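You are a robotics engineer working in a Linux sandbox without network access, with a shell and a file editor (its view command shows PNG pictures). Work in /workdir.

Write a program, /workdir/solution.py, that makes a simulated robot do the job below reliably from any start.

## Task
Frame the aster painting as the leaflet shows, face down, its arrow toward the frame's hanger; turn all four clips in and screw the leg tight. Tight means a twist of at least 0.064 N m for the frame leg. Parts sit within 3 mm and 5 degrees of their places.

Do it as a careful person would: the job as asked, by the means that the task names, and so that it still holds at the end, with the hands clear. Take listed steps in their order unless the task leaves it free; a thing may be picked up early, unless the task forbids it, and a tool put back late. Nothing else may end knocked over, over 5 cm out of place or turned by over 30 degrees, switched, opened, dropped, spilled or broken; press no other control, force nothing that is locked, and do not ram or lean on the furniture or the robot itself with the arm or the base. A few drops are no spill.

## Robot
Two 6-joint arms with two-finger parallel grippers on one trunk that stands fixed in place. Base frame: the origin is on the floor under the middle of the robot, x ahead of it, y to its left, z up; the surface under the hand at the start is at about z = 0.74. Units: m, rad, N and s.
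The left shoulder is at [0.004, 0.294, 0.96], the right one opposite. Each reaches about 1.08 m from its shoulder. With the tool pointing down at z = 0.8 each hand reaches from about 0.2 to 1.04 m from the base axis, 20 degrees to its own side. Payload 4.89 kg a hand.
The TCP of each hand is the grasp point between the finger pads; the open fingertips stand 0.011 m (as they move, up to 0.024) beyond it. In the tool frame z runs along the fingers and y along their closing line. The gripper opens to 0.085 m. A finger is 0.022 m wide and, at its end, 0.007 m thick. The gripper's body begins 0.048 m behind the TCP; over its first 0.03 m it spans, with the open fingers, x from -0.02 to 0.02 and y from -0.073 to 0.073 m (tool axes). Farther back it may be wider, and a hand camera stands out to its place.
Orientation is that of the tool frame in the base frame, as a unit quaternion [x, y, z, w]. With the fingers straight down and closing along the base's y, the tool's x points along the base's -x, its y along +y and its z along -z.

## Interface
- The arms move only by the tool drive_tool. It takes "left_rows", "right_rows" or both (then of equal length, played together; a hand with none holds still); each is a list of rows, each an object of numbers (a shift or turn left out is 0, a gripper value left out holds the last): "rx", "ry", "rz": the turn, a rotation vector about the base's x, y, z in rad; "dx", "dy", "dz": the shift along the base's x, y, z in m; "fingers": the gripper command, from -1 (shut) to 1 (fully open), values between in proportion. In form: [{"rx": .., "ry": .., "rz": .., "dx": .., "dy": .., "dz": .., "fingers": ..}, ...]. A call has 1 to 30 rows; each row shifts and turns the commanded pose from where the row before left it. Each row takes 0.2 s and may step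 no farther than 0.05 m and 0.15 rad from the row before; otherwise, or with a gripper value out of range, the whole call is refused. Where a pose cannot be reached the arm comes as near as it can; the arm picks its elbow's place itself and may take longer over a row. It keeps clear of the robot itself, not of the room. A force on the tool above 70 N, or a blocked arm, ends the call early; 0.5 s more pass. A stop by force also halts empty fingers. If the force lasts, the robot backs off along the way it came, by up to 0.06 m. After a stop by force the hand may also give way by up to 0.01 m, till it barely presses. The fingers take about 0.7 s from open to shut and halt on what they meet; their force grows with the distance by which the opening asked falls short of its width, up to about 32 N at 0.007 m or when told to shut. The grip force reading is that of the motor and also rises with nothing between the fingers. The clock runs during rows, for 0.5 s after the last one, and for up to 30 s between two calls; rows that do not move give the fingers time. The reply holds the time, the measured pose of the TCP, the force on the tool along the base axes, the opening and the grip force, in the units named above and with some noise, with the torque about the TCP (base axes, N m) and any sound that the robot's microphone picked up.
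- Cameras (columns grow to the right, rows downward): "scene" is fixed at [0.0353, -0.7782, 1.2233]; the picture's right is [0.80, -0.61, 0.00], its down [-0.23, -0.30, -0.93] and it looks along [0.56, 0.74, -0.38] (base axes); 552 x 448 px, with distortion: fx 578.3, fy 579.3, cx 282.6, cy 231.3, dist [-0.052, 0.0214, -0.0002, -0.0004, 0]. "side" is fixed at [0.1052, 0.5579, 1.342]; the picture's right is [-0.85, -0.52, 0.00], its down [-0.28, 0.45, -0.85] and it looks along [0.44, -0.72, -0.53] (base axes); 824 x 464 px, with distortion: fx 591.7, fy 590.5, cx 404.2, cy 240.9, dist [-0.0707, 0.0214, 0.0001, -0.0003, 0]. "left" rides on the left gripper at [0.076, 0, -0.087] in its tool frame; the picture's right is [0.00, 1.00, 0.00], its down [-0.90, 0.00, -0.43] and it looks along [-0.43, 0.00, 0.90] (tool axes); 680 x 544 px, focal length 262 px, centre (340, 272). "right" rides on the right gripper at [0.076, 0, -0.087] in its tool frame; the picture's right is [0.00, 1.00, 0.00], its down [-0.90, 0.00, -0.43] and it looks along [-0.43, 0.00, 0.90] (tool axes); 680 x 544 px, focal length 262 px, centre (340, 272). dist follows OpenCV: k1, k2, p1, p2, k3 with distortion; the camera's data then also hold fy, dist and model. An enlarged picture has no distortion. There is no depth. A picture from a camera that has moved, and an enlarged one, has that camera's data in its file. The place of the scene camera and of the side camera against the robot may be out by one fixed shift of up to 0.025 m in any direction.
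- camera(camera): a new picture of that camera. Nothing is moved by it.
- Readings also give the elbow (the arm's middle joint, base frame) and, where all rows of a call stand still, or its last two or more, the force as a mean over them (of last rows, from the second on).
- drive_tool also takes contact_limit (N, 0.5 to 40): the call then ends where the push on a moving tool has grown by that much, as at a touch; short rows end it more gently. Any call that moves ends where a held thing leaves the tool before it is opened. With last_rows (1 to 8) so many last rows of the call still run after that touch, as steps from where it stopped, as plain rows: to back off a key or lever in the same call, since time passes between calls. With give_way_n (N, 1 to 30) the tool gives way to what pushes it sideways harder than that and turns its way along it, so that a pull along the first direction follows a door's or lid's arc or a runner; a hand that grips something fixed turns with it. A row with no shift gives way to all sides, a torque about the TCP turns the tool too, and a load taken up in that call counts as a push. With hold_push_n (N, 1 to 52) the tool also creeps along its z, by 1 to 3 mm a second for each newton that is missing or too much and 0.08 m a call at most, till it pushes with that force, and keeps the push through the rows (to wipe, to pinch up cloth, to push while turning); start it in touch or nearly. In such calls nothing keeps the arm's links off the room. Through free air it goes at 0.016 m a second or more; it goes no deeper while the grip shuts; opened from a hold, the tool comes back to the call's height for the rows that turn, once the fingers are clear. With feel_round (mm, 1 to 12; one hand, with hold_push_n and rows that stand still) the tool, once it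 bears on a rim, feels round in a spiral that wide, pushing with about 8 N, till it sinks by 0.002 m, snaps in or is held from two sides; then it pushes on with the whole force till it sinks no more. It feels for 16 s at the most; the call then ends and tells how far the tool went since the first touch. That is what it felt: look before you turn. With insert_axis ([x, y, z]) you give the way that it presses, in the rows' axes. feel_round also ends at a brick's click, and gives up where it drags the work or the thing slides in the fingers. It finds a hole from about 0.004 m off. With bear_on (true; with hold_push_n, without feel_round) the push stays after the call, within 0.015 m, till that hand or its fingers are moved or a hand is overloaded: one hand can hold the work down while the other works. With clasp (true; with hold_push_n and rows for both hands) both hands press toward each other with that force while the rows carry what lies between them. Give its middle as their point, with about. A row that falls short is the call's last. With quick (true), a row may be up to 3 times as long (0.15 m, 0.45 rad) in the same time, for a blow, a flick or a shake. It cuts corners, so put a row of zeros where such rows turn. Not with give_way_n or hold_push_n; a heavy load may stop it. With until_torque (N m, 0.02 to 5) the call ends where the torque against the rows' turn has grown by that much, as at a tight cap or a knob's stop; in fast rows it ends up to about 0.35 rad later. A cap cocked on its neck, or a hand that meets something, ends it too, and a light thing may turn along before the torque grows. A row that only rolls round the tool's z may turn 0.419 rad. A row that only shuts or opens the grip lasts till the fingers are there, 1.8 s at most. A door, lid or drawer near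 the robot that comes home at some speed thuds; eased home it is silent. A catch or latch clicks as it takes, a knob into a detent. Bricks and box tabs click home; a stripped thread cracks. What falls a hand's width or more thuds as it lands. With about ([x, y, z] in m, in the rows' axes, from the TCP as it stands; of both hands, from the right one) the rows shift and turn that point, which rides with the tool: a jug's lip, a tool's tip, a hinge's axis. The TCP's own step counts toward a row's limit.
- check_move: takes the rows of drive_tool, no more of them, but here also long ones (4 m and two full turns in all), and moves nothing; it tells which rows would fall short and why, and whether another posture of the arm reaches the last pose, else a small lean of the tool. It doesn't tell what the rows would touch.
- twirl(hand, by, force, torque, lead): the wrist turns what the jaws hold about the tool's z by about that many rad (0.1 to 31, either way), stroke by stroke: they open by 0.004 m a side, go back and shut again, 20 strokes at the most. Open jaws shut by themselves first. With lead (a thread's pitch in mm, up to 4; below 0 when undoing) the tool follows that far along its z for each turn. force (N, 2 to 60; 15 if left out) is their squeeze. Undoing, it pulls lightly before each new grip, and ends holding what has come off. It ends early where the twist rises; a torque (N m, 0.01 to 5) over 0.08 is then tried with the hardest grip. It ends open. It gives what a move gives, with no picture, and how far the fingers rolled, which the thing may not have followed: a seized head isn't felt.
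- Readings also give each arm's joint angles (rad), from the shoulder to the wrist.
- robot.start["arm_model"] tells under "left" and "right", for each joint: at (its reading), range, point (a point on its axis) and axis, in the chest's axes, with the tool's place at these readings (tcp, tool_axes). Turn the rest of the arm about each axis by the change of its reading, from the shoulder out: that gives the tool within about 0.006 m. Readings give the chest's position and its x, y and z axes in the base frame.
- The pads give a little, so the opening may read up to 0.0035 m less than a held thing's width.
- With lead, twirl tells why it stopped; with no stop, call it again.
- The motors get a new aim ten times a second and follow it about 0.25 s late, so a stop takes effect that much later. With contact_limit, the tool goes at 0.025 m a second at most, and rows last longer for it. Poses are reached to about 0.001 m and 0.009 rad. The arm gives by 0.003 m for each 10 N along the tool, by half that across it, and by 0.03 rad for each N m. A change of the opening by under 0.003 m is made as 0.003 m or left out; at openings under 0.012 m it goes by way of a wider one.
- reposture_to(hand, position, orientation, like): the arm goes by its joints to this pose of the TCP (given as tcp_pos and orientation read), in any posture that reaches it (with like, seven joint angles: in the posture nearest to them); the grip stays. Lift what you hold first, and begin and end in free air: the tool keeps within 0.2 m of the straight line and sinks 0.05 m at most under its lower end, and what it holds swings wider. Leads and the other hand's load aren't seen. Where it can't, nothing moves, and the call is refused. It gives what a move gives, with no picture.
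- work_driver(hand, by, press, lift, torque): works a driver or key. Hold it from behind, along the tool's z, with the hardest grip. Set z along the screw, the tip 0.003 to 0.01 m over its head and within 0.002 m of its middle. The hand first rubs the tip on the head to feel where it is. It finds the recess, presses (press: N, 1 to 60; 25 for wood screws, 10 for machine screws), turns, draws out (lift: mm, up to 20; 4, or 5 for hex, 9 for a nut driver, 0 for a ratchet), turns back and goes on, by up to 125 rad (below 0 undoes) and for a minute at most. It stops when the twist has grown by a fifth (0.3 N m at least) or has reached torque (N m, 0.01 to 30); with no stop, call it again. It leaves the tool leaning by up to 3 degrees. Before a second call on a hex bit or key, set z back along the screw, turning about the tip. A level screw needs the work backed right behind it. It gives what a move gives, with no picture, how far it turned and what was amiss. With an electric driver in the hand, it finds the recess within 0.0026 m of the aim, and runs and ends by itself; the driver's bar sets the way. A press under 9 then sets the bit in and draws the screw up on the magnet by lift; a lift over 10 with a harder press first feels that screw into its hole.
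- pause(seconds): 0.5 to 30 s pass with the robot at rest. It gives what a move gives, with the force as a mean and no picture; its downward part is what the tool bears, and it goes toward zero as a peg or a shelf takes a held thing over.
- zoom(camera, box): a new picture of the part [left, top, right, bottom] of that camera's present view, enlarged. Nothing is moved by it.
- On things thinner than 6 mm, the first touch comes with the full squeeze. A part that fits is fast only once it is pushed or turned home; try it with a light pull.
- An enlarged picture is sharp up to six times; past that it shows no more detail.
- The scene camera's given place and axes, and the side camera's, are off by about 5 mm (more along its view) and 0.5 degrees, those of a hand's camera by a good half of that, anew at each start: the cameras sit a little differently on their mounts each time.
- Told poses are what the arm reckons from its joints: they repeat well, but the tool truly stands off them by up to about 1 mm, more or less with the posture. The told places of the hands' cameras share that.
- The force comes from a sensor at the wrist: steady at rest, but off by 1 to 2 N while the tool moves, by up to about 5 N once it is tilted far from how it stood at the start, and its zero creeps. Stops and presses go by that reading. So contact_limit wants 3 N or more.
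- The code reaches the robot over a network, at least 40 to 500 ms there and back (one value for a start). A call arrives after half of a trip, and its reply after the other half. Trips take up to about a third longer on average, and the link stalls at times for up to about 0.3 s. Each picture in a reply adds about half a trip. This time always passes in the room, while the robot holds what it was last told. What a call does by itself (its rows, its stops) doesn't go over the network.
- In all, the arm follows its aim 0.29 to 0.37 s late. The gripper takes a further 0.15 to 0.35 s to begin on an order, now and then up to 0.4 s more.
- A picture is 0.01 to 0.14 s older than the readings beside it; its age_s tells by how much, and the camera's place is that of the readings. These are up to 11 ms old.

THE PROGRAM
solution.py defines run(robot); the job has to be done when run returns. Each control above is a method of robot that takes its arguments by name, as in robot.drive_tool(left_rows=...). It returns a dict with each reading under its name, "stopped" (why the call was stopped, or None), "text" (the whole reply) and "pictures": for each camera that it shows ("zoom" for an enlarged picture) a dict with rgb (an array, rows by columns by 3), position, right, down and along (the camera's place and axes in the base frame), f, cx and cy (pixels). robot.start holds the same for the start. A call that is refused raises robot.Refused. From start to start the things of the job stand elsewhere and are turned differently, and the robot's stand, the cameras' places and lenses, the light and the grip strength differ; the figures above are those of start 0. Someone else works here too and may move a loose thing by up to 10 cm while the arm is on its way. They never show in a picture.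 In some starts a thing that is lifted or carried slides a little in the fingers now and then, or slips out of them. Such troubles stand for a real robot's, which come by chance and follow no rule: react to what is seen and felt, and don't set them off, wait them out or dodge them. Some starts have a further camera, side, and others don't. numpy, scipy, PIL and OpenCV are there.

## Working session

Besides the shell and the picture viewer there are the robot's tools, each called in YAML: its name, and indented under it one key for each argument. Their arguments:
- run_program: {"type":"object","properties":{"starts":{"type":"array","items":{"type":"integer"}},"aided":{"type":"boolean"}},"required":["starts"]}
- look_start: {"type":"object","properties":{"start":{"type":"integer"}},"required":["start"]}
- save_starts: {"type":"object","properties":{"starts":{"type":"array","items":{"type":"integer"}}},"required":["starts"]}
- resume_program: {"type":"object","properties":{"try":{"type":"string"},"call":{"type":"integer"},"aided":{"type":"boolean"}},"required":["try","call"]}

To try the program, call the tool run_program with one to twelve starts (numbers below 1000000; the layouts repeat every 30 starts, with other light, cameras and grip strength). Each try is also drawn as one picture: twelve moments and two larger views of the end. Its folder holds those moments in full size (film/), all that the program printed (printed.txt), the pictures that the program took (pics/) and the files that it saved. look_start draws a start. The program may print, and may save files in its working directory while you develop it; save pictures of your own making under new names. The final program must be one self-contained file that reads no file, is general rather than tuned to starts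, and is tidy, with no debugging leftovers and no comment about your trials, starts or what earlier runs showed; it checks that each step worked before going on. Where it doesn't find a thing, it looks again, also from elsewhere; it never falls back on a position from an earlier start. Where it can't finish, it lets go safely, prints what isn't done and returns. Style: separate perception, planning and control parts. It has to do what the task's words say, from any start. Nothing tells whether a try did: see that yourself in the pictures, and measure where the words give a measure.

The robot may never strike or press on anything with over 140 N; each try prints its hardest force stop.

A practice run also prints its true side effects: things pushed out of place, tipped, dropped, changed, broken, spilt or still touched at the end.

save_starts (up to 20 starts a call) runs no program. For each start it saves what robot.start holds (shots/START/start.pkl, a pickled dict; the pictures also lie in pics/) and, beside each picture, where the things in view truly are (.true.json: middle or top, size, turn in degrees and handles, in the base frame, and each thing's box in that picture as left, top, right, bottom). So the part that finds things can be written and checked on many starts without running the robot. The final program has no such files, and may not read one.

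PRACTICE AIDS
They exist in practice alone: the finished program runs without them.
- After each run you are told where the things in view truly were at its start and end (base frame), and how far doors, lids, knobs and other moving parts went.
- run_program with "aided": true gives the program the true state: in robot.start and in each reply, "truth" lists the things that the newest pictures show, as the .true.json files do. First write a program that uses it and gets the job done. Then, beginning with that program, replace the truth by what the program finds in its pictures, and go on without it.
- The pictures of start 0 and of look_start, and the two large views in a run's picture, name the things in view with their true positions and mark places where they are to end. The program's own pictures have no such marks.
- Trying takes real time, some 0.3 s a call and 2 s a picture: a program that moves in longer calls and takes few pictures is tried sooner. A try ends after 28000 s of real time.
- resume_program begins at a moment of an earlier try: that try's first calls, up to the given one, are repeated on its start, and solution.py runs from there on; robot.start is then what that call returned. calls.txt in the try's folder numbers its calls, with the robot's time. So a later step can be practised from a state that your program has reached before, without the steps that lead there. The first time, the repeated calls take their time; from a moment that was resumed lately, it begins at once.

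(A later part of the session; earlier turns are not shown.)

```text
truly, at the end (base frame, m): acrylic pane middle [0.295, -0.225, 0.799], turned -90.0 degrees; window mount middle [0.398, 0.02, 0.755], turned -90.0 degrees; aster painting middle [0.398, 0.02, 0.757], turned -90.0 degrees; frame backboard middle [0.397, 0.02, 0.762], turned -90.0 degrees; frame leg middle [0.26, -0.055, 0.788], turned -81.0 degrees; near turn clip middle [0.34, -0.028, 0.767], turned to 0.0 degrees (shut 0.0, open 90.0); right turn clip middle [0.395, -0.063, 0.767], turned to 0.0 degrees (shut 0.0, open 90.0); picture frame drawing board middle [0.37, 0.015, 0.75], turned -90.0 degrees; picture frame middle [0.398, 0.02, 0.757], turned -90.0 degrees; left turn clip middle [0.4, 0.103, 0.767], turned to 0.0 degrees (shut 0.0, open 90.0); far turn clip middle [0.456, 0.052, 0.767], turned to 0.0 degrees (shut 0.0, open 90.0); picture frame leaflet middle [0.676, -0.047, 0.873], turned -95.0 degrees
truly, parts that move: right turn clip turns from 0 (shut) to 90 (open) degrees: 0 at the start, 0 to 0 on the way, 0 at the end; near turn clip turns from 0 (shut) to 90 (open) degrees: 0 at the start, 0 to 0 on the way, 0 at the end; far turn clip turns from 0 (shut) to 90 (open) degrees: 0 at the start, 0 to 0 on the way, 0 at the end; left turn clip turns from 0 (shut) to 90 (open) degrees: 0 at the start, 0 to 0 on the way, 0 at the end
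0
   shut 82.7 [-0.5  0.1 62.9] -90.0 90 h 102 gap 0.002 23.4 frame [0.4, 0.016, 0.757] -90.0
   lift1 84.1 [-0.4  0.2 62.6] -90.0 90 h 102 gap 0.002 22.8 frame [0.4, 0.016, 0.757] -90.0
   lift2 85.1 [-0.4  0.2 62.4] -90.0 90 h 102 gap 0.002 22.7 frame [0.4, 0.016, 0.757] -90.0
   over 87.3 [-0.9 -0.  62.8] -75.0 90 h 102 gap 0.002 22.6 frame [0.4, 0.016, 0.757] -90.0
   down 89.3 [-0.2  0.5 62.3] -75.0 90 h 103 gap 0.002 22.2 frame [0.4, 0.016, 0.757] -90.0
   centred 94.0 [ 0.1  0.2 62.6] -90.0 90 h 102 gap 0.002 23.9 frame [0.4, 0.018, 0.757] -90.0
   leaned 96.7 [ 0.  -0.1 63.2] -90.0 60 h 90 gap 0.002 22.9 frame [0.4, 0.018, 0.757] -90.0
   END [0.401, 0.019, 0.757] -90.0 0 [0.4, 0.018, 0.757] -90.0
===== frame backboard
   above 114.7 [-0.2  4.1 92.9] -90.0 92 h 102 gap 0.025 0.0 frame [0.4, 0.018, 0.757] -90.0
   shut 117.4 [-0.3  2.5 62.4] -90.0 90 h 102 gap 0.0027 23.9 frame [0.4, 0.018, 0.757] -90.0
   lift1 118.8 [-0.1  3.4 62.4] -90.0 90 h 102 gap 0.0027 23.6 frame [0.4, 0.018, 0.757] -90.0
   lift2 119.7 [ 0.   2.6 62.6] -90.0 90 h 102 gap 0.0027 24.2 frame [0.4, 0.018, 0.757] -90.0
   over 122.8 [-0.4  2.7 62.1] -75.0 90 h 102 gap 0.0027 24.7 frame [0.4, 0.018, 0.757] -90.0
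   down 125.5 [ 0.2  3.2 62.5] -75.0 90 h 102 gap 0.0027 23.9 frame [0.4, 0.018, 0.757] -90.0
   centred 130.4 [-0.9  2.8 62.5] -90.0 90 h 102 gap 0.0027 24.6 frame [0.4, 0.02, 0.757] -90.0
   leaned 133.1 [-0.2  2.9 61.5] -90.0 60 h 93 gap 0.0027 24.0 frame [0.4, 0.02, 0.757] -90.0
left t 140.3 p [0.4505 0.0207 0.7953] err [-9.   0.7 -0.5] stopped in row 4 (left hand): the held thing left the tool; the commanded pose is now the measured one
   END [0.397, 0.02, 0.762] -90.0 0 [0.398, 0.02, 0.757] -90.0
   above 147.2 [ -0.9  -0.9 132.6] -90.0 0 h 67 gap 0.0402 0.2 frame [0.398, 0.02, 0.757] -90.0
   shut 150.5 [-0.6 -0.  32.1] -90.0 0 h 67 gap 0.0148 28.7 frame [0.398, 0.02, 0.757] -90.0
   lift 152.4 [-0.5  0.3 32.8] -90.0 0 h 67 gap 0.0148 28.6 frame [0.398, 0.02, 0.757] -90.0
   over 154.2 [-0.7 -0.1 32. ] -90.0 0 h 67 gap 0.0148 28.6 frame [0.398, 0.02, 0.757] -90.0
   back 155.9 [-0.4 -0.2 31.5] -83.0 0 h 67 gap 0.0148 29.0 frame [0.398, 0.02, 0.757] -90.0
right t 158.8 p [ 0.2602 -0.0532  0.8249] err [0.2 1.8 4.3] stopped in row 5 (right hand): the force on the tool changed by as much as was asked; the commanded pose now lies on the row's line, as far along as the tool got
   down 158.8 [ 0.1  0.1 31.9] -83.0 0 h 67 gap 0.0148 29.0 frame [0.398, 0.02, 0.757] -90.0

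start 5: the program ran to its end; ended at 173 s after 98 calls; force stops 0; side effects: none; picture: runs/011_start5/film.png
truly, at the start (base frame, m): acrylic pane middle [0.295, -0.225, 0.799], turned -90.0 degrees; window mount middle [0.43, 0.255, 0.799], turned -90.0 degrees; aster painting middle [0.43, -0.225, 0.799], turned -90.0 degrees; frame backboard middle [0.291, 0.255, 0.799], turned -90.0 degrees; frame leg middle [0.26, -0.055, 0.788], turned -90.0 degrees; picture frame leaflet middle [0.642, 0.012, 0.873], turned -90.0 degrees; right turn clip middle [0.398, -0.068, 0.767], turned to 0.0 degrees (shut 0.0, open 90.0); far turn clip middle [0.458, 0.047, 0.767], turned to 0.0 degrees (shut 0.0, open 90.0); near turn clip middle [0.342, -0.033, 0.767], turned to 0.0 degrees (shut 0.0, open 90.0); picture frame middle [0.4, 0.015, 0.757], turned -90.0 degrees; picture frame drawing board middle [0.37, 0.015, 0.75], turned -90.0 degrees; left turn clip middle [0.402, 0.098, 0.767], turned to 0.0 degrees (shut 0.0, open 90.0)
truly, at the end (base frame, m): acrylic pane middle [0.399, 0.02, 0.755], turned -90.0 degrees; window mount middle [0.398, 0.019, 0.757], turned -90.0 degrees; aster painting middle [0.398, 0.02, 0.759], turned -90.0 degrees; frame backboard middle [0.398, 0.02, 0.764], turned -90.0 degrees; frame leg middle [0.261, -0.055, 0.788], turned -90.0 degrees; near turn clip middle [0.341, -0.029, 0.767], turned to 0.0 degrees (shut 0.0, open 90.0); right turn clip middle [0.396, -0.064, 0.767], turned to 0.0 degrees (shut 0.0, open 90.0); picture frame drawing board middle [0.37, 0.015, 0.75], turned -90.0 degrees; picture frame middle [0.399, 0.019, 0.757], turned -90.0 degrees; left turn clip middle [0.401, 0.102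, 0.767], turned to 0.0 degrees (shut 0.0, open 90.0); far turn clip middle [0.457, 0.051, 0.767], turned to 0.0 degrees (shut 0.0, open 90.0); picture frame leaflet middle [0.642, 0.012, 0.873], turned -90.0 degrees
truly, parts that move: right turn clip turns from 0 (shut) to 90 (open) degrees: 0 at the start, 0 to 0 on the way, 0 at the end; far turn clip turns from 0 (shut) to 90 (open) degrees: 0 at the start, 0 to 0 on the way, 0 at the end; near turn clip turns from 0 (shut) to 90 (open) degrees: 0 at the start, 0 to 0 on the way, 0 at the end; left turn clip turns from 0 (shut) to 90 (open) degrees: 0 at the start, 0 to 0 on the way, 0 at the end
 -90.0 90 h 102 gap 0.0021 15.2 frame [0.4, 0.018, 0.757] -90.0
   lift1 88.7 [-0.9  0.5 61.8] -90.0 90 h 102 gap 0.0021 16.2 frame [0.4, 0.018, 0.757] -90.0
   lift2 89.8 [-1.1  0.6 62.6] -90.0 90 h 102 gap 0.0021 15.7 frame [0.4, 0.018, 0.757] -90.0
   over 92.2 [-1.3 -0.2 62.8] -75.0 90 h 103 gap 0.0021 16.1 frame [0.4, 0.018, 0.757] -90.0
   down 94.4 [-0.8 -0.2 62.3] -75.0 90 h 102 gap 0.0021 16.0 frame [0.4, 0.018, 0.757] -90.0
   centred 99.4 [-1.4  0.1 62.6] -90.0 90 h 103 gap 0.0021 16.1 frame [0.4, 0.018, 0.757] -90.0
   leaned 102.3 [-1.  -0.  62.2] -90.0 61 h 91 gap 0.0021 15.5 frame [0.4, 0.019, 0.757] -90.0
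   END [0.401, 0.02, 0.759] -90.0 0 [0.401, 0.019, 0.757] -90.0
===== frame backboard
   above 121.6 [-1.   3.5 92.9] -90.0 92 h 102 gap 0.0248 0.1 frame [0.401, 0.019, 0.757] -90.0
   shut 124.5 [-1.1  2.5 63.3] -90.0 90 h 102 gap 0.0028 17.2 frame [0.401, 0.019, 0.757] -90.0
   lift1 126.0 [-1.1  2.3 63. ] -90.0 90 h 102 gap 0.0028 16.8 frame [0.401, 0.019, 0.757] -90.0
   lift2 127.1 [-0.8  1.8 63.1] -90.0 90 h 102 gap 0.0028 17.2 frame [0.401, 0.019, 0.757] -90.0
   over 130.4 [-0.9  2.6 63.1] -75.0 90 h 102 gap 0.0028 17.5 frame [0.401, 0.019, 0.757] -90.0
   down 133.4 [-0.7  2.4 63.3] -75.0 90 h 103 gap 0.0028 17.0 frame [0.401, 0.019, 0.757] -90.0
   centred 138.4 [-0.3  2.4 63.7] -90.0 90 h 103 gap 0.0028 16.7 frame [0.401, 0.019, 0.757] -90.0
   leaned 141.3 [-0.6  2.1 62.9] -90.0 61 h 94 gap 0.0028 17.2 frame [0.4, 0.019, 0.757] -90.0
left t 149.9 p [0.4536 0.0206 0.7957] err [-6.9 -0.4 -0.1] stopped in row 5 (left hand): the held thing left the tool; the commanded pose is now the measured one
   END [0.398, 0.02, 0.764] -90.0 0 [0.399, 0.019, 0.757] -90.0
   above 157.5 [ -0.2  -1.  132.2] -90.0 0 h 67 gap 0.04 0.1 frame [0.399, 0.019, 0.757] -90.0
   shut 161.0 [-0.7 -0.3 32. ] -90.0 1 h 67 gap 0.0147 21.6 frame [0.399, 0.019, 0.757] -90.0
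   lift 163.1 [-0.3 -0.5 32.8] -90.0 1 h 67 gap 0.0147 22.0 frame [0.399, 0.019, 0.757] -90.0
   over 165.0 [-0.9 -0.7 31.8] -90.0 1 h 67 gap 0.0147 22.0 frame [0.399, 0.019, 0.757] -90.0
   back 166.9 [-0.6  0.3 32.6] -90.0 0 h 67 gap 0.0147 22.1 frame [0.399, 0.019, 0.757] -90.0
right t 169.9 p [ 0.26   -0.0535  0.8252] err [0.  1.5 4.6] stopped in row 5 (right hand): the force on the tool changed by as much as was asked; the commanded pose now lies on the row's line, as far along as the tool got
   down 169.9 [-0.9 -0.4 32.2] -90.0 1 h 67 gap 0.0147 21.7 frame [0.399, 0.019, 0.757] -90.0

start 6: the program ran to its end; ended at 177 s after 98 calls; force stops 0; side effects: none; picture: runs/011_start6/film.png
truly, at the start (base frame, m): acrylic pane middle [0.295, -0.225, 0.799], turned -90.0 degrees; window mount middle [0.43, 0.255, 0.799], turned -90.0 degrees; aster painting middle [0.43, -0.225, 0.799], turned -90.0 degrees; frame backboard middle [0.291, 0.255, 0.799], turned -90.0 degrees; frame leg middle [0.26, -0.055, 0.788], turned -90.0 degrees; picture frame leaflet middle [0.669, 0.026, 0.873], turned -84.0 degrees; far turn clip middle [0.458, 0.047, 0.767], turned to 0.0 degrees (shut 0.0, open 90.0); left turn clip middle [0.402, 0.098, 0.767], turned to 0.0 degrees (shut 0.0, open 90.0); right turn clip middle [0.398, -0.068, 0.767], turned to 0.0 degrees (shut 0.0, open 90.0); near turn clip middle [0.342, -0.033, 0.767], turned to 0.0 degrees (shut 0.0, open 90.0); picture frame middle [0.4, 0.015, 0.757], turned -90.0 degrees; light switch rocker middle [0.986, 0.35, 1.143], turned to 7.0 degrees (shut -7.0, open 7.0); picture frame drawing board middle [0.37, 0.015, 0.75], turned -90.0 degrees
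truly, at the end (base frame, m): acrylic pane middle [0.4, 0.022, 0.755], turned -90.0 degrees; window mount middle [0.4, 0.021, 0.757], turned -90.0 degrees; aster painting middle [0.4, 0.022, 0.759], turned -90.0 degrees; frame backboard middle [0.399, 0.022, 0.764], turned -90.0 degrees; frame leg middle [0.26, -0.054, 0.788], turned -90.0 degrees; near turn clip middle [0.341, -0.027, 0.767], turned to 0.0 degrees (shut 0.0, open 90.0); right turn clip middle [0.397, -0.061, 0.767], turned to 0.0 degrees (shut 0.0, open 90.0); picture frame drawing board middle [0.37, 0.015, 0.75], turned -90.0 degrees; picture frame middle [0.399, 0.022, 0.757], turned -90.0 degrees; left turn clip middle [0.402, 0.105, 0.767], turned to 0.0 degrees (shut 0.0, open 90.0); far turn clip middle [0.457, 0.053, 0.767], turned to 0.0 degrees (shut 0.0, open 90.0); picture frame leaflet middle [0.669, 0.026, 0.873], turned -84.0 degrees
truly, parts that move: far turn clip turns from 0 (shut) to 90 (open) degrees: 0 at the start, 0 to 0 on the way, 0 at the end; left turn clip turns from 0 (shut) to 90 (open) degrees: 0 at the start, 0 to 0 on the way, 0 at the end; right turn clip turns from 0 (shut) to 90 (open) degrees: 0 at the start, 0 to 0 on the way, 0 at the end; near turn clip turns from 0 (shut) to 90 (open) degrees: 0 at the start, 0 to 0 on the way, 0 at the end; light switch rocker turns from -7 (shut) to 7 (open) degrees: 7 at the start, 7 to 7 on the way, 7 at the end
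 -0.4 62.4] -90.0 90 h 102 gap 0.002 18.4 frame [0.4, 0.019, 0.757] -90.0
   lift1 92.9 [-0.8 -0.8 62.7] -90.0 90 h 102 gap 0.002 19.0 frame [0.4, 0.019, 0.757] -90.0
   lift2 94.0 [-0.7 -0.7 62.3] -90.0 90 h 103 gap 0.002 18.5 frame [0.4, 0.019, 0.757] -90.0
   over 96.7 [-1.1 -1.2 62.6] -75.0 90 h 102 gap 0.002 18.6 frame [0.4, 0.019, 0.757] -90.0
   down 98.8 [-1.1 -1.  62.9] -75.0 90 h 103 gap 0.002 18.8 frame [0.4, 0.019, 0.757] -90.0
   centred 103.9 [-1.8 -1.  62.8] -90.0 90 h 103 gap 0.002 18.9 frame [0.4, 0.019, 0.757] -90.0
   leaned 106.8 [-1.5 -1.1 62.5] -90.0 60 h 90 gap 0.002 18.8 frame [0.401, 0.02, 0.757] -90.0
   END [0.401, 0.021, 0.759] -90.0 0 [0.401, 0.02, 0.757] -90.0
===== frame backboard
   above 126.6 [-0.6  4.1 93. ] -90.0 92 h 102 gap 0.0248 0.1 frame [0.401, 0.02, 0.757] -90.0
   shut 129.6 [-0.8  2.6 62.9] -90.0 90 h 102 gap 0.0027 20.0 frame [0.401, 0.02, 0.757] -90.0
   lift1 131.1 [-0.9  2.2 62.7] -90.0 90 h 102 gap 0.0027 20.1 frame [0.401, 0.02, 0.757] -90.0
   lift2 132.2 [-0.6  2.  63.3] -90.0 90 h 102 gap 0.0027 20.3 frame [0.401, 0.02, 0.757] -90.0
   over 134.8 [-1.   1.9 62.2] -75.0 90 h 103 gap 0.0027 19.7 frame [0.401, 0.02, 0.757] -90.0
   down 136.9 [-1.2  2.3 62.6] -75.0 90 h 102 gap 0.0027 20.3 frame [0.401, 0.02, 0.757] -90.0
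   centred 142.2 [-0.7  2.  63. ] -90.0 90 h 102 gap 0.0027 20.4 frame [0.401, 0.021, 0.757] -90.0
   leaned 145.0 [-0.6  2.3 63. ] -90.0 60 h 93 gap 0.0027 19.9 frame [0.401, 0.022, 0.757] -90.0
left t 153.0 p [0.4526 0.0213 0.7963] err [-7.9 -0.7  0.5] stopped in row 5 (left hand): the held thing left the tool; the commanded pose is now the measured one
   END [0.399, 0.022, 0.764] -90.0 0 [0.399, 0.022, 0.757] -90.0
   above 161.0 [ -0.5  -1.2 132.2] -90.0 0 h 67 gap 0.0401 0.1 frame [0.399, 0.022, 0.757] -90.0
   shut 164.8 [-0.6 -0.6 32.1] -90.0 1 h 67 gap 0.015 24.7 frame [0.399, 0.022, 0.757] -90.0
   lift 166.9 [-0.5 -0.7 32.8] -90.0 1 h 67 gap 0.015 24.6 frame [0.399, 0.022, 0.757] -90.0
   over 168.8 [-1.2 -0.5 32.3] -90.0 0 h 67 gap 0.015 25.0 frame [0.399, 0.022, 0.757] -90.0
   back 170.9 [-0.9 -0.5 32.9] -90.0 0 h 67 gap 0.015 24.7 frame [0.399, 0.022, 0.757] -90.0
right t 173.9 p [ 0.26   -0.053   0.8254] err [0.  2.  4.8] stopped in row 5 (right hand): the force on the tool changed by as much as was asked; the commanded pose now lies on the row's line, as far along as the tool got
   down 173.9 [-0.1 -1.1 32.4] -90.0 0 h 67 gap 0.015 25.1 frame [0.399, 0.022, 0.757] -90.0

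start 7: the program ran to its end; ended at 159 s after 98 calls; force stops 0; side effects: none; picture: runs/011_start7/film.png
truly, at the start (base frame, m): acrylic pane middle [0.395, -0.225, 0.799], turned -90.0 degrees; window mount middle [0.53, 0.255, 0.799], turned -90.0 degrees; aster painting middle [0.53, -0.225, 0.799], turned -90.0 degrees; frame backboard middle [0.391, 0.255, 0.799], turned -90.0 degrees; frame leg middle [0.36, -0.055, 0.788], turned -90.0 degrees; left turn clip middle [0.502, 0.098, 0.767], turned to 0.0 degrees (shut 0.0, open 90.0); far turn clip middle [0.558, 0.047, 0.767], turned to 0.0 degrees (shut 0.0, open 90.0); picture frame middle [0.5, 0.015, 0.757], turned -90.0 degrees; picture frame drawing board middle [0.47, 0.015, 0.75], turned -90.0 degrees; right turn clip middle [0.498, -0.068, 0.767], turned to 0.0 degrees (shut 0.0, open 90.0); near turn clip middle [0.442, -0.033, 0.767], turned to 0.0 degrees (shut 0.0, open 90.0); picture frame leaflet middle [0.784, -0.068, 0.873], turned -78.0 degrees
truly, at the end (base frame, m): acrylic pane middle [0.499, 0.02, 0.755], turned -90.0 degrees; window mount middle [0.499, 0.02, 0.757], turned -90.0 degrees; aster painting middle [0.499, 0.021, 0.759], turned -90.0 degrees; frame backboard middle [0.498, 0.021, 0.764], turned -90.0 degrees; frame leg middle [0.36, -0.054, 0.788], turned -90.0 degrees; near turn clip middle [0.441, -0.028, 0.767], turned to 0.0 degrees (shut 0.0, open 90.0); right turn clip middle [0.496, -0.063, 0.767], turned to 0.0 degrees (shut 0.0, open 90.0); picture frame drawing board middle [0.47, 0.015, 0.75], turned -90.0 degrees; picture frame middle [0.499, 0.02, 0.757], turned -90.0 degrees; left turn clip middle [0.501, 0.103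, 0.767], turned to 0.0 degrees (shut 0.0, open 90.0); far turn clip middle [0.557, 0.052, 0.767], turned to 0.0 degrees (shut 0.0, open 90.0); picture frame leaflet middle [0.784, -0.068, 0.873], turned -78.0 degrees
truly, parts that move: left turn clip turns from 0 (shut) to 90 (open) degrees: 0 at the start, 0 to 0 on the way, 0 at the end; far turn clip turns from 0 (shut) to 90 (open) degrees: 0 at the start, 0 to 0 on the way, 0 at the end; right turn clip turns from 0 (shut) to 90 (open) degrees: 0 at the start, 0 to 0 on the way, 0 at the end; near turn clip turns from 0 (shut) to 90 (open) degrees: 0 at the start, 0 to 0 on the way, 0 at the end
.9 [-1.9 -0.6 62.6] -90.0 90 h 102 gap 0.0019 31.1 frame [0.5, 0.018, 0.757] -90.0
   lift1 81.3 [-1.5 -0.5 62.4] -90.0 90 h 102 gap 0.0019 30.6 frame [0.5, 0.018, 0.757] -90.0
   lift2 82.2 [-1.7 -0.3 63.1] -90.0 90 h 102 gap 0.0019 30.5 frame [0.5, 0.018, 0.757] -90.0
   over 85.2 [-1.3  0.2 62.3] -75.0 90 h 102 gap 0.0019 29.9 frame [0.5, 0.018, 0.757] -90.0
   down 88.2 [-1.6 -0.4 62.5] -75.0 90 h 102 gap 0.0019 30.8 frame [0.5, 0.018, 0.757] -90.0
   centred 92.8 [-1.2 -0.1 62.4] -90.0 90 h 103 gap 0.0019 30.1 frame [0.5, 0.018, 0.757] -90.0
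   leaned 95.6 [-2.3 -0.5 62.8] -90.0 60 h 90 gap 0.0019 30.4 frame [0.5, 0.019, 0.757] -90.0
   END [0.501, 0.02, 0.759] -90.0 0 [0.5, 0.019, 0.757] -90.0
===== frame backboard
   above 113.3 [-0.5  4.8 93.3] -90.0 92 h 102 gap 0.0247 0.1 frame [0.5, 0.019, 0.757] -90.0
   shut 116.1 [-0.5  3.1 62.4] -90.0 90 h 102 gap 0.0027 31.8 frame [0.5, 0.019, 0.757] -90.0
   lift1 117.4 [-0.3  2.7 62.5] -90.0 90 h 102 gap 0.0027 31.7 frame [0.5, 0.019, 0.757] -90.0
   lift2 118.4 [ 0.   2.8 62.5] -90.0 90 h 102 gap 0.0027 31.4 frame [0.5, 0.019, 0.757] -90.0
   over 120.5 [-0.8  3.1 62.4] -75.0 90 h 102 gap 0.0027 32.4 frame [0.5, 0.019, 0.757] -90.0
   down 122.4 [-0.1  3.6 61.9] -75.0 90 h 103 gap 0.0027 32.0 frame [0.5, 0.019, 0.757] -90.0
   centred 127.1 [-0.3  3.1 62.3] -90.0 90 h 103 gap 0.0027 32.3 frame [0.5, 0.019, 0.757] -90.0
   leaned 129.8 [-0.5  3.2 62.1] -90.0 61 h 93 gap 0.0027 32.0 frame [0.5, 0.02, 0.757] -90.0
left t 137.2 p [0.5519 0.0202 0.7956] err [-7.6 -0.8 -0.2] stopped in row 5 (left hand): the held thing left the tool; the commanded pose is now the measured one
   END [0.498, 0.021, 0.764] -90.0 0 [0.499, 0.02, 0.757] -90.0
   above 144.0 [ -2.1  -1.6 132.3] -90.0 0 h 67 gap 0.0399 0.1 frame [0.499, 0.02, 0.757] -90.0
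   shut 147.3 [-0.9 -0.6 31.9] -90.0 1 h 67 gap 0.0148 36.8 frame [0.499, 0.02, 0.757] -90.0
   lift 149.3 [-1.1 -0.8 32.4] -90.0 1 h 67 gap 0.0148 37.0 frame [0.499, 0.02, 0.757] -90.0
   over 151.1 [-1.2 -0.9 31.6] -90.0 1 h 67 gap 0.0148 36.5 frame [0.499, 0.02, 0.757] -90.0
   back 152.8 [-0.9 -0.3 32.7] -90.0 0 h 67 gap 0.0148 36.8 frame [0.499, 0.02, 0.757] -90.0
right t 155.7 p [ 0.3591 -0.0531  0.8246] err [-0.9  1.9  4. ] stopped in row 5 (right hand): the force on the tool changed by as much as was asked; the commanded pose now lies on the row's line, as far along as the tool got
   down 155.7 [-1.1 -0.8 32.6] -90.0 1 h 67 gap 0.0148 36.6 frame [0.499, 0.02, 0.757] -90.0

start 8: the program ran to its end; ended at 155 s after 98 calls; force stops 0; side effects: none; picture: runs/011_start8/film.png
truly, at the start (base frame, m): acrylic pane middle [0.395, -0.225, 0.799], turned -90.0 degrees; window mount middle [0.53, 0.255, 0.799], turned -90.0 degrees; aster painting middle [0.53, -0.225, 0.799], turned -90.0 degrees; frame backboard middle [0.391, 0.255, 0.799], turned -90.0 degrees; frame leg middle [0.36, -0.055, 0.788], turned -90.0 degrees; right turn clip middle [0.498, -0.068, 0.767], turned to 0.0 degrees (shut 0.0, open 90.0); picture frame leaflet middle [0.79, 0.076, 0.873], turned -76.0 degrees; near turn clip middle [0.442, -0.033, 0.767], turned to 0.0 degrees (shut 0.0, open 90.0); picture frame middle [0.5, 0.015, 0.757], turned -90.0 degrees; far turn clip middle [0.558, 0.047, 0.767], turned to 0.0 degrees (shut 0.0, open 90.0); picture frame drawing board middle [0.47, 0.015, 0.75], turned -90.0 degrees; left turn clip middle [0.502, 0.098, 0.767], turned to 0.0 degrees (shut 0.0, open 90.0); light switch rocker middle [1.086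, 0.35, 1.143], turned to 7.0 degrees (shut -7.0, open 7.0)
truly, at the end (base frame, m): acrylic pane middle [0.499, 0.019, 0.755], turned -90.0 degrees; window mount middle [0.53, 0.255, 0.799], turned -90.0 degrees; aster painting middle [0.5, 0.019, 0.757], turned -90.0 degrees; frame backboard middle [0.498, 0.019, 0.762], turned -90.0 degrees; frame leg middle [0.36, -0.056, 0.788], turned -90.0 degrees; near turn clip middle [0.441, -0.03, 0.767], turned to 0.0 degrees (shut 0.0, open 90.0); right turn clip middle [0.496, -0.064, 0.767], turned to 0.0 degrees (shut 0.0, open 90.0); picture frame drawing board middle [0.47, 0.015, 0.75], turned -90.0 degrees; picture frame middle [0.499, 0.019, 0.757], turned -90.0 degrees; left turn clip middle [0.501, 0.102, 0.767], turned to 0.0 degrees (shut 0.0, open 90.0); far turn clip middle [0.557, 0.05, 0.767], turned to 0.0 degrees (shut 0.0, open 90.0); picture frame leaflet middle [0.79, 0.076, 0.873], turned -76.0 degrees
truly, parts that move: right turn clip turns from 0 (shut) to 90 (open) degrees: 0 at the start, 0 to 0 on the way, 0 at the end; near turn clip turns from 0 (shut) to 90 (open) degrees: 0 at the start, 0 to 0 on the way, 0 at the end; far turn clip turns from 0 (shut) to 90 (open) degrees: 0 at the start, 0 to 0 on the way, 0 at the end; left turn clip turns from 0 (shut) to 90 (open) degrees: 0 at the start, 0 to 0 on the way, 0 at the end; light switch rocker turns from -7 (shut) to 7 (open) degrees: 7 at the start, 7 to 7 on the way, 7 at the end
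.1] -90.0 89 h 102 gap 0.002 14.0 frame [0.5, 0.016, 0.757] -90.0
   lift1 81.6 [-1.1  0.6 62.7] -90.0 90 h 102 gap 0.002 13.8 frame [0.5, 0.016, 0.757] -90.0
   lift2 82.5 [-1.2  0.4 63.1] -90.0 90 h 102 gap 0.002 14.1 frame [0.5, 0.016, 0.757] -90.0
   over 84.6 [-1.  -0.2 63.4] -75.0 90 h 103 gap 0.002 13.9 frame [0.5, 0.016, 0.757] -90.0
   down 86.5 [-0.8  0.1 63. ] -75.0 90 h 103 gap 0.002 14.0 frame [0.5, 0.016, 0.757] -90.0
   centred 91.1 [-1.6  0.5 63.7] -90.0 90 h 103 gap 0.002 13.6 frame [0.5, 0.017, 0.757] -90.0
   leaned 93.8 [-1.3 -0.5 63.4] -90.0 61 h 90 gap 0.002 14.4 frame [0.5, 0.018, 0.757] -90.0
   END [0.501, 0.019, 0.757] -90.0 0 [0.501, 0.018, 0.757] -90.0
===== frame backboard
   above 111.3 [-0.9  4.8 93.2] -90.0 92 h 102 gap 0.0248 0.1 frame [0.501, 0.018, 0.757] -90.0
   shut 114.0 [-1.1  3.3 62.6] -90.0 90 h 102 gap 0.0029 14.7 frame [0.501, 0.018, 0.757] -90.0
   lift1 115.3 [-1.   2.8 62.8] -90.0 90 h 102 gap 0.0029 15.5 frame [0.501, 0.018, 0.757] -90.0
   lift2 116.2 [-1.1  3.5 62.8] -90.0 90 h 102 gap 0.0029 15.6 frame [0.501, 0.018, 0.757] -90.0
   over 118.3 [-0.9  3.5 62.8] -75.0 90 h 102 gap 0.0029 15.3 frame [0.501, 0.018, 0.757] -90.0
   down 120.2 [-1.2  3.5 62.3] -75.0 90 h 103 gap 0.0029 15.0 frame [0.501, 0.018, 0.757] -90.0
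   centred 124.8 [-0.9  3.7 62.6] -90.0 90 h 104 gap 0.0029 15.4 frame [0.501, 0.018, 0.757] -90.0
   leaned 127.5 [-1.1  2.5 62.3] -90.0 60 h 94 gap 0.0029 15.1 frame [0.5, 0.019, 0.757] -90.0
left t 134.4 p [0.5518 0.0189 0.7958] err [-8.7 -1.1 -0. ] stopped in row 4 (left hand): the held thing left the tool; the commanded pose is now the measured one
   END [0.498, 0.019, 0.762] -90.0 0 [0.499, 0.019, 0.757] -90.0
   above 141.0 [ -1.1  -0.4 132.5] -90.0 0 h 67 gap 0.04 0.0 frame [0.499, 0.019, 0.757] -90.0
   shut 144.0 [-1.3 -0.  32.8] -90.0 0 h 67 gap 0.0148 19.9 frame [0.499, 0.019, 0.757] -90.0
   lift 146.0 [-1.7 -0.4 33.4] -90.0 0 h 67 gap 0.0148 20.0 frame [0.499, 0.019, 0.757] -90.0
   over 147.7 [-1.2 -0.3 33.1] -90.0 0 h 67 gap 0.0148 20.0 frame [0.499, 0.019, 0.757] -90.0
   back 149.4 [-1.5  0.  33.3] -90.0 0 h 67 gap 0.0148 20.3 frame [0.499, 0.019, 0.757] -90.0
right t 152.2 p [ 0.3584 -0.0536  0.8251] err [-1.6  1.4  4.5] stopped in row 5 (right hand): the force on the tool changed by as much as was asked; the commanded pose now lies on the row's line, as far along as the tool got
   down 152.2 [-1.5 -0.2 33.1] -90.0 1 h 67 gap 0.0148 19.9 frame [0.499, 0.019, 0.757] -90.0

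start 9: the program ran to its end; ended at 151 s after 98 calls; force stops 0; side effects: none; picture: runs/011_start9/film.png
truly, at the start (base frame, m): acrylic pane middle [0.295, -0.225, 0.799], turned -90.0 degrees; window mount middle [0.43, 0.255, 0.799], turned -90.0 degrees; aster painting middle [0.43, -0.225, 0.799], turned -90.0 degrees; frame backboard middle [0.291, 0.255, 0.799], turned -90.0 degrees; frame leg middle [0.26, -0.055, 0.788], turned -90.0 degrees; picture frame leaflet middle [0.681, 0.052, 0.873], turned -85.0 degrees; far turn clip middle [0.458, 0.047, 0.767], turned to 0.0 degrees (shut 0.0, open 90.0); left turn clip middle [0.402, 0.098, 0.767], turned to 0.0 degrees (shut 0.0, open 90.0); picture frame middle [0.4, 0.015, 0.757], turned -90.0 degrees; right turn clip middle [0.398, -0.068, 0.767], turned to 0.0 degrees (shut 0.0, open 90.0); light switch rocker middle [0.986, 0.35, 1.143], turned to 7.0 degrees (shut -7.0, open 7.0); picture frame drawing board middle [0.37, 0.015, 0.75], turned -90.0 degrees
truly, at the end (base frame, m): acrylic pane middle [0.399, 0.021, 0.755], turned -90.0 degrees; window mount middle [0.399, 0.021, 0.757], turned -90.0 degrees; aster painting middle [0.399, 0.021, 0.759], turned -90.0 degrees; frame backboard middle [0.407, 0.022, 0.772], turned -90.0 degrees; frame leg middle [0.26, -0.055, 0.788], turned -90.0 degrees; near turn clip middle [0.34, -0.028, 0.767], turned to 0.0 degrees (shut 0.0, open 90.0); right turn clip middle [0.396, -0.062, 0.767], turned to 0.0 degrees (shut 0.0, open 90.0); picture frame drawing board middle [0.37, 0.015, 0.75], turned -90.0 degrees; picture frame middle [0.398, 0.021, 0.757], turned -90.0 degrees; left turn clip middle [0.401, 0.104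, 0.767], turned to 0.0 degrees (shut 0.0, open 90.0); far turn clip middle [0.456, 0.053, 0.767], turned to -0.0 degrees (shut 0.0, open 90.0); picture frame leaflet middle [0.681, 0.052, 0.873], turned -85.0 degrees
truly, parts that move: far turn clip turns from 0 (shut) to 90 (open) degrees: 0 at the start, 0 to 0 on the way, -0 at the end; left turn clip turns from 0 (shut) to 90 (open) degrees: 0 at the start, 0 to 0 on the way, 0 at the end; right turn clip turns from 0 (shut) to 90 (open) degrees: 0 at the start, 0 to 0 on the way, 0 at the end; light switch rocker turns from -7 (shut) to 7 (open) degrees: 7 at the start, 7 to 7 on the way, 7 at the end; near turn clip turns from 0 (shut) to 90 (open) degrees: 0 at the start, 0 to 0 on the way, 0 at the end
 gap 0.002 34.0 frame [0.401, 0.018, 0.757] -90.0
   lift1 78.8 [-1.1 -0.  62.2] -90.0 90 h 102 gap 0.002 33.9 frame [0.401, 0.018, 0.757] -90.0
   lift2 79.6 [-0.8 -0.1 62.6] -90.0 90 h 102 gap 0.002 34.7 frame [0.401, 0.018, 0.757] -90.0
   over 81.8 [-1.  -0.2 62.8] -75.0 90 h 102 gap 0.002 34.6 frame [0.401, 0.018, 0.757] -90.0
   down 83.7 [-1.  -0.4 62.7] -75.0 90 h 102 gap 0.002 34.3 frame [0.401, 0.018, 0.757] -90.0
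   centred 88.1 [-0.6 -0.1 62.8] -90.0 90 h 103 gap 0.002 34.7 frame [0.401, 0.019, 0.757] -90.0
   leaned 90.8 [-0.8  0.4 62.3] -90.0 60 h 89 gap 0.002 34.5 frame [0.401, 0.019, 0.757] -90.0
   END [0.402, 0.02, 0.759] -90.0 0 [0.401, 0.019, 0.757] -90.0
===== frame backboard
   above 107.8 [-0.4  3.7 92.8] -90.0 92 h 102 gap 0.0248 0.0 frame [0.401, 0.019, 0.757] -90.0
   shut 110.2 [-0.4  2.6 62.6] -90.0 91 h 102 gap 0.0028 35.9 frame [0.401, 0.019, 0.757] -90.0
   lift1 111.4 [-0.4  3.2 62.2] -90.0 90 h 102 gap 0.0028 36.1 frame [0.401, 0.019, 0.757] -90.0
   lift2 112.3 [-0.4  3.3 62.6] -90.0 90 h 102 gap 0.0028 35.4 frame [0.401, 0.019, 0.757] -90.0
   over 114.3 [-1.2  3.2 62.3] -75.0 90 h 103 gap 0.0028 35.6 frame [0.401, 0.019, 0.757] -90.0
   down 116.2 [-0.6  3.2 62.9] -75.0 90 h 102 gap 0.0028 35.2 frame [0.401, 0.019, 0.757] -90.0
   centred 120.6 [-1.3  3.2 63.1] -90.0 90 h 102 gap 0.0028 35.8 frame [0.401, 0.021, 0.757] -90.0
   leaned 123.3 [-0.7  3.  63.1] -90.0 60 h 93 gap 0.0028 35.5 frame [0.401, 0.021, 0.757] -90.0
left t 132.3 p [0.4607 0.0212 0.8723] err [  0.2   0.2 -23.5] stopped in row 3 (left hand): the held thing left the tool; the commanded pose is now the measured one
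   END [0.407, 0.022, 0.772] -90.0 8 [0.398, 0.021, 0.757] -90.0
   above 137.6 [ -0.9  -0.7 132.2] -90.0 0 h 67 gap 0.04 0.1 frame [0.398, 0.021, 0.757] -90.0
   shut 140.7 [-0.7 -0.3 32.4] -90.0 1 h 67 gap 0.0148 41.0 frame [0.398, 0.021, 0.757] -90.0
   lift 142.6 [-0.3 -0.2 32.1] -90.0 1 h 67 gap 0.0148 40.8 frame [0.398, 0.021, 0.757] -90.0
   over 144.2 [-0.6 -0.3 33. ] -90.0 1 h 67 gap 0.0148 41.1 frame [0.398, 0.021, 0.757] -90.0
   back 145.9 [-0.6 -0.8 33.1] -90.0 1 h 67 gap 0.0148 41.3 frame [0.398, 0.021, 0.757] -90.0
right t 148.8 p [ 0.2598 -0.0534  0.8256] err [-0.2  1.6  5. ] stopped in row 5 (right hand): the force on the tool changed by as much as was asked; the commanded pose now lies on the row's line, as far along as the tool got
   down 148.8 [-0.3 -0.5 32.6] -90.0 1 h 67 gap 0.0148 40.7 frame [0.398, 0.021, 0.757] -90.0

start 10: the program ran to its end; ended at 152 s after 98 calls; force stops 0; side effects: none; picture: runs/011_start10/film.png
truly, at the start (base frame, m): acrylic pane middle [0.345, -0.325, 0.799], turned -90.0 degrees; window mount middle [0.48, 0.155, 0.799], turned -90.0 degrees; aster painting middle [0.48, -0.325, 0.799], turned -90.0 degrees; frame backboard middle [0.341, 0.155, 0.799], turned -90.0 degrees; frame leg middle [0.31, -0.155, 0.788], turned -90.0 degrees; left turn clip middle [0.452, -0.002, 0.767], turned to 0.0 degrees (shut 0.0, open 90.0); far turn clip middle [0.508, -0.053, 0.767], turned to 0.0 degrees (shut 0.0, open 90.0); picture frame leaflet middle [0.731, -0.086, 0.873], turned -90.0 degrees; picture frame middle [0.45, -0.085, 0.757], turned -90.0 degrees; picture frame drawing board middle [0.42, -0.085, 0.75], turned -90.0 degrees; near turn clip middle [0.392, -0.133, 0.767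], turned to 0.0 degrees (shut 0.0, open 90.0); right turn clip middle [0.448, -0.168, 0.767], turned to 0.0 degrees (shut 0.0, open 90.0)
truly, at the end (base frame, m): acrylic pane middle [0.448, -0.076, 0.755], turned -90.0 degrees; window mount middle [0.449, -0.078, 0.757], turned -90.0 degrees; aster painting middle [0.449, -0.076, 0.759], turned -90.0 degrees; frame backboard middle [0.447, -0.077, 0.764], turned -90.0 degrees; frame leg middle [0.31, -0.154, 0.788], turned -90.0 degrees; near turn clip middle [0.39, -0.125, 0.767], turned to 0.0 degrees (shut 0.0, open 90.0); right turn clip middle [0.446, -0.16, 0.767], turned to 0.0 degrees (shut 0.0, open 90.0); picture frame drawing board middle [0.42, -0.085, 0.75], turned -90.0 degrees; picture frame middle [0.448, -0.077, 0.757], turned -90.0 degrees; left turn clip middle [0.45, 0.006, 0.767], turned to 0.0 degrees (shut 0.0, open 90.0); far turn clip middle [0.506, -0.045, 0.767], turned to 0.0 degrees (shut 0.0, open 90.0); picture frame leaflet middle [0.731, -0.086, 0.873], turned -90.0 degrees
truly, parts that move: left turn clip turns from 0 (shut) to 90 (open) degrees: 0 at the start, 0 to 0 on the way, 0 at the end; far turn clip turns from 0 (shut) to 90 (open) degrees: 0 at the start, 0 to 0 on the way, 0 at the end; near turn clip turns from 0 (shut) to 90 (open) degrees: 0 at the start, 0 to 0 on the way, 0 at the end; right turn clip turns from 0 (shut) to 90 (open) degrees: 0 at the start, 0 to 0 on the way, 0 at the end
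 frame [0.45, -0.081, 0.757] -90.0
   lift1 80.2 [-0.   0.1 63.4] -90.0 89 h 102 gap 0.0019 24.9 frame [0.45, -0.081, 0.757] -90.0
   lift2 81.1 [ 0.3  0.4 63.1] -90.0 90 h 102 gap 0.0019 24.7 frame [0.45, -0.081, 0.757] -90.0
   over 83.0 [ 0.5  0.2 63.2] -75.0 90 h 102 gap 0.0019 24.4 frame [0.45, -0.081, 0.757] -90.0
   down 85.0 [ 0.6 -0.1 63.3] -75.0 90 h 102 gap 0.0019 24.5 frame [0.45, -0.081, 0.757] -90.0
   centred 89.5 [ 0.5  0.5 63.6] -90.0 90 h 102 gap 0.0019 25.1 frame [0.45, -0.079, 0.757] -90.0
   leaned 92.2 [ 0.4 -0.6 63.8] -90.0 60 h 89 gap 0.0019 24.6 frame [0.45, -0.078, 0.757] -90.0
   END [0.451, -0.077, 0.759] -90.0 0 [0.45, -0.078, 0.757] -90.0
===== frame backboard
   above 109.1 [ 0.8  3.7 92.2] -90.0 92 h 102 gap 0.025 0.1 frame [0.45, -0.078, 0.757] -90.0
   shut 111.7 [ 0.8  2.7 62.7] -90.0 90 h 102 gap 0.0029 25.6 frame [0.45, -0.078, 0.757] -90.0
   lift1 113.0 [ 0.5  2.5 62.9] -90.0 90 h 102 gap 0.0029 26.4 frame [0.45, -0.078, 0.757] -90.0
   lift2 113.9 [ 0.3  2.3 62.8] -90.0 90 h 102 gap 0.0029 26.1 frame [0.45, -0.078, 0.757] -90.0
   over 116.0 [ 0.3  2.4 63. ] -75.0 90 h 102 gap 0.0029 25.7 frame [0.45, -0.078, 0.757] -90.0
   down 117.8 [ 0.2  2.8 62.3] -75.0 90 h 103 gap 0.0029 26.3 frame [0.45, -0.078, 0.757] -90.0
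   centred 122.4 [ 0.7  2.5 62.4] -90.0 90 h 103 gap 0.0029 25.9 frame [0.45, -0.077, 0.757] -90.0
   leaned 125.1 [ 0.2  2.5 63. ] -90.0 60 h 93 gap 0.0029 26.2 frame [0.45, -0.077, 0.757] -90.0
left t 132.0 p [ 0.5023 -0.0756  0.7962] err [-7.2  0.4  0.4] stopped in row 5 (left hand): the held thing left the tool; the commanded pose is now the measured one
   END [0.447, -0.077, 0.764] -90.0 0 [0.448, -0.077, 0.757] -90.0
   above 138.4 [ -1.6  -0.2 132.8] -90.0 0 h 67 gap 0.04 0.1 frame [0.448, -0.077, 0.757] -90.0
   shut 141.5 [-1.7 -0.4 32.5] -90.0 0 h 67 gap 0.0147 30.5 frame [0.448, -0.077, 0.757] -90.0
   lift 143.4 [-1.6  0.6 32.8] -90.0 0 h 68 gap 0.0147 30.6 frame [0.448, -0.077, 0.757] -90.0
   over 145.1 [-1.5 -0.3 33.4] -90.0 0 h 67 gap 0.0147 31.0 frame [0.448, -0.077, 0.757] -90.0
   back 146.7 [-2.4 -0.3 32.6] -90.0 0 h 67 gap 0.0147 30.0 frame [0.448, -0.077, 0.757] -90.0
right t 149.7 p [ 0.3085 -0.1541  0.8212] err [-1.5  0.9  0.6] stopped in row 5 (right hand): the force on the tool changed by as much as was asked; the commanded pose now lies on the row's line, as far along as the tool got
   down 149.7 [-1.6  0.  32.2] -90.0 0 h 67 gap 0.0147 30.7 frame [0.448, -0.077, 0.757] -90.0

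start 11: the program ran to its end; ended at 183 s after 98 calls; force stops 0; side effects: none; picture: runs/011_start11/film.png
truly, at the start (base frame, m): acrylic pane middle [0.395, -0.125, 0.799], turned -90.0 degrees; window mount middle [0.53, 0.355, 0.799], turned -90.0 degrees; aster painting middle [0.53, -0.125, 0.799], turned -90.0 degrees; frame backboard middle [0.391, 0.355, 0.799], turned -90.0 degrees; frame leg middle [0.36, 0.045, 0.788], turned -90.0 degrees; right turn clip middle [0.498, 0.032, 0.767], turned to 0.0 degrees (shut 0.0, open 90.0); near turn clip middle [0.442, 0.067, 0.767], turned to 0.0 degrees (shut 0.0, open 90.0); picture frame middle [0.5, 0.115, 0.757], turned -90.0 degrees; far turn clip middle [0.558, 0.147, 0.767], turned to 0.0 degrees (shut 0.0, open 90.0); picture frame drawing board middle [0.47, 0.115, 0.75], turned -90.0 degrees; left turn clip middle [0.502, 0.198, 0.767], turned to 0.0 degrees (shut 0.0, open 90.0); picture frame leaflet middle [0.78, 0.174, 0.873], turned -83.0 degrees
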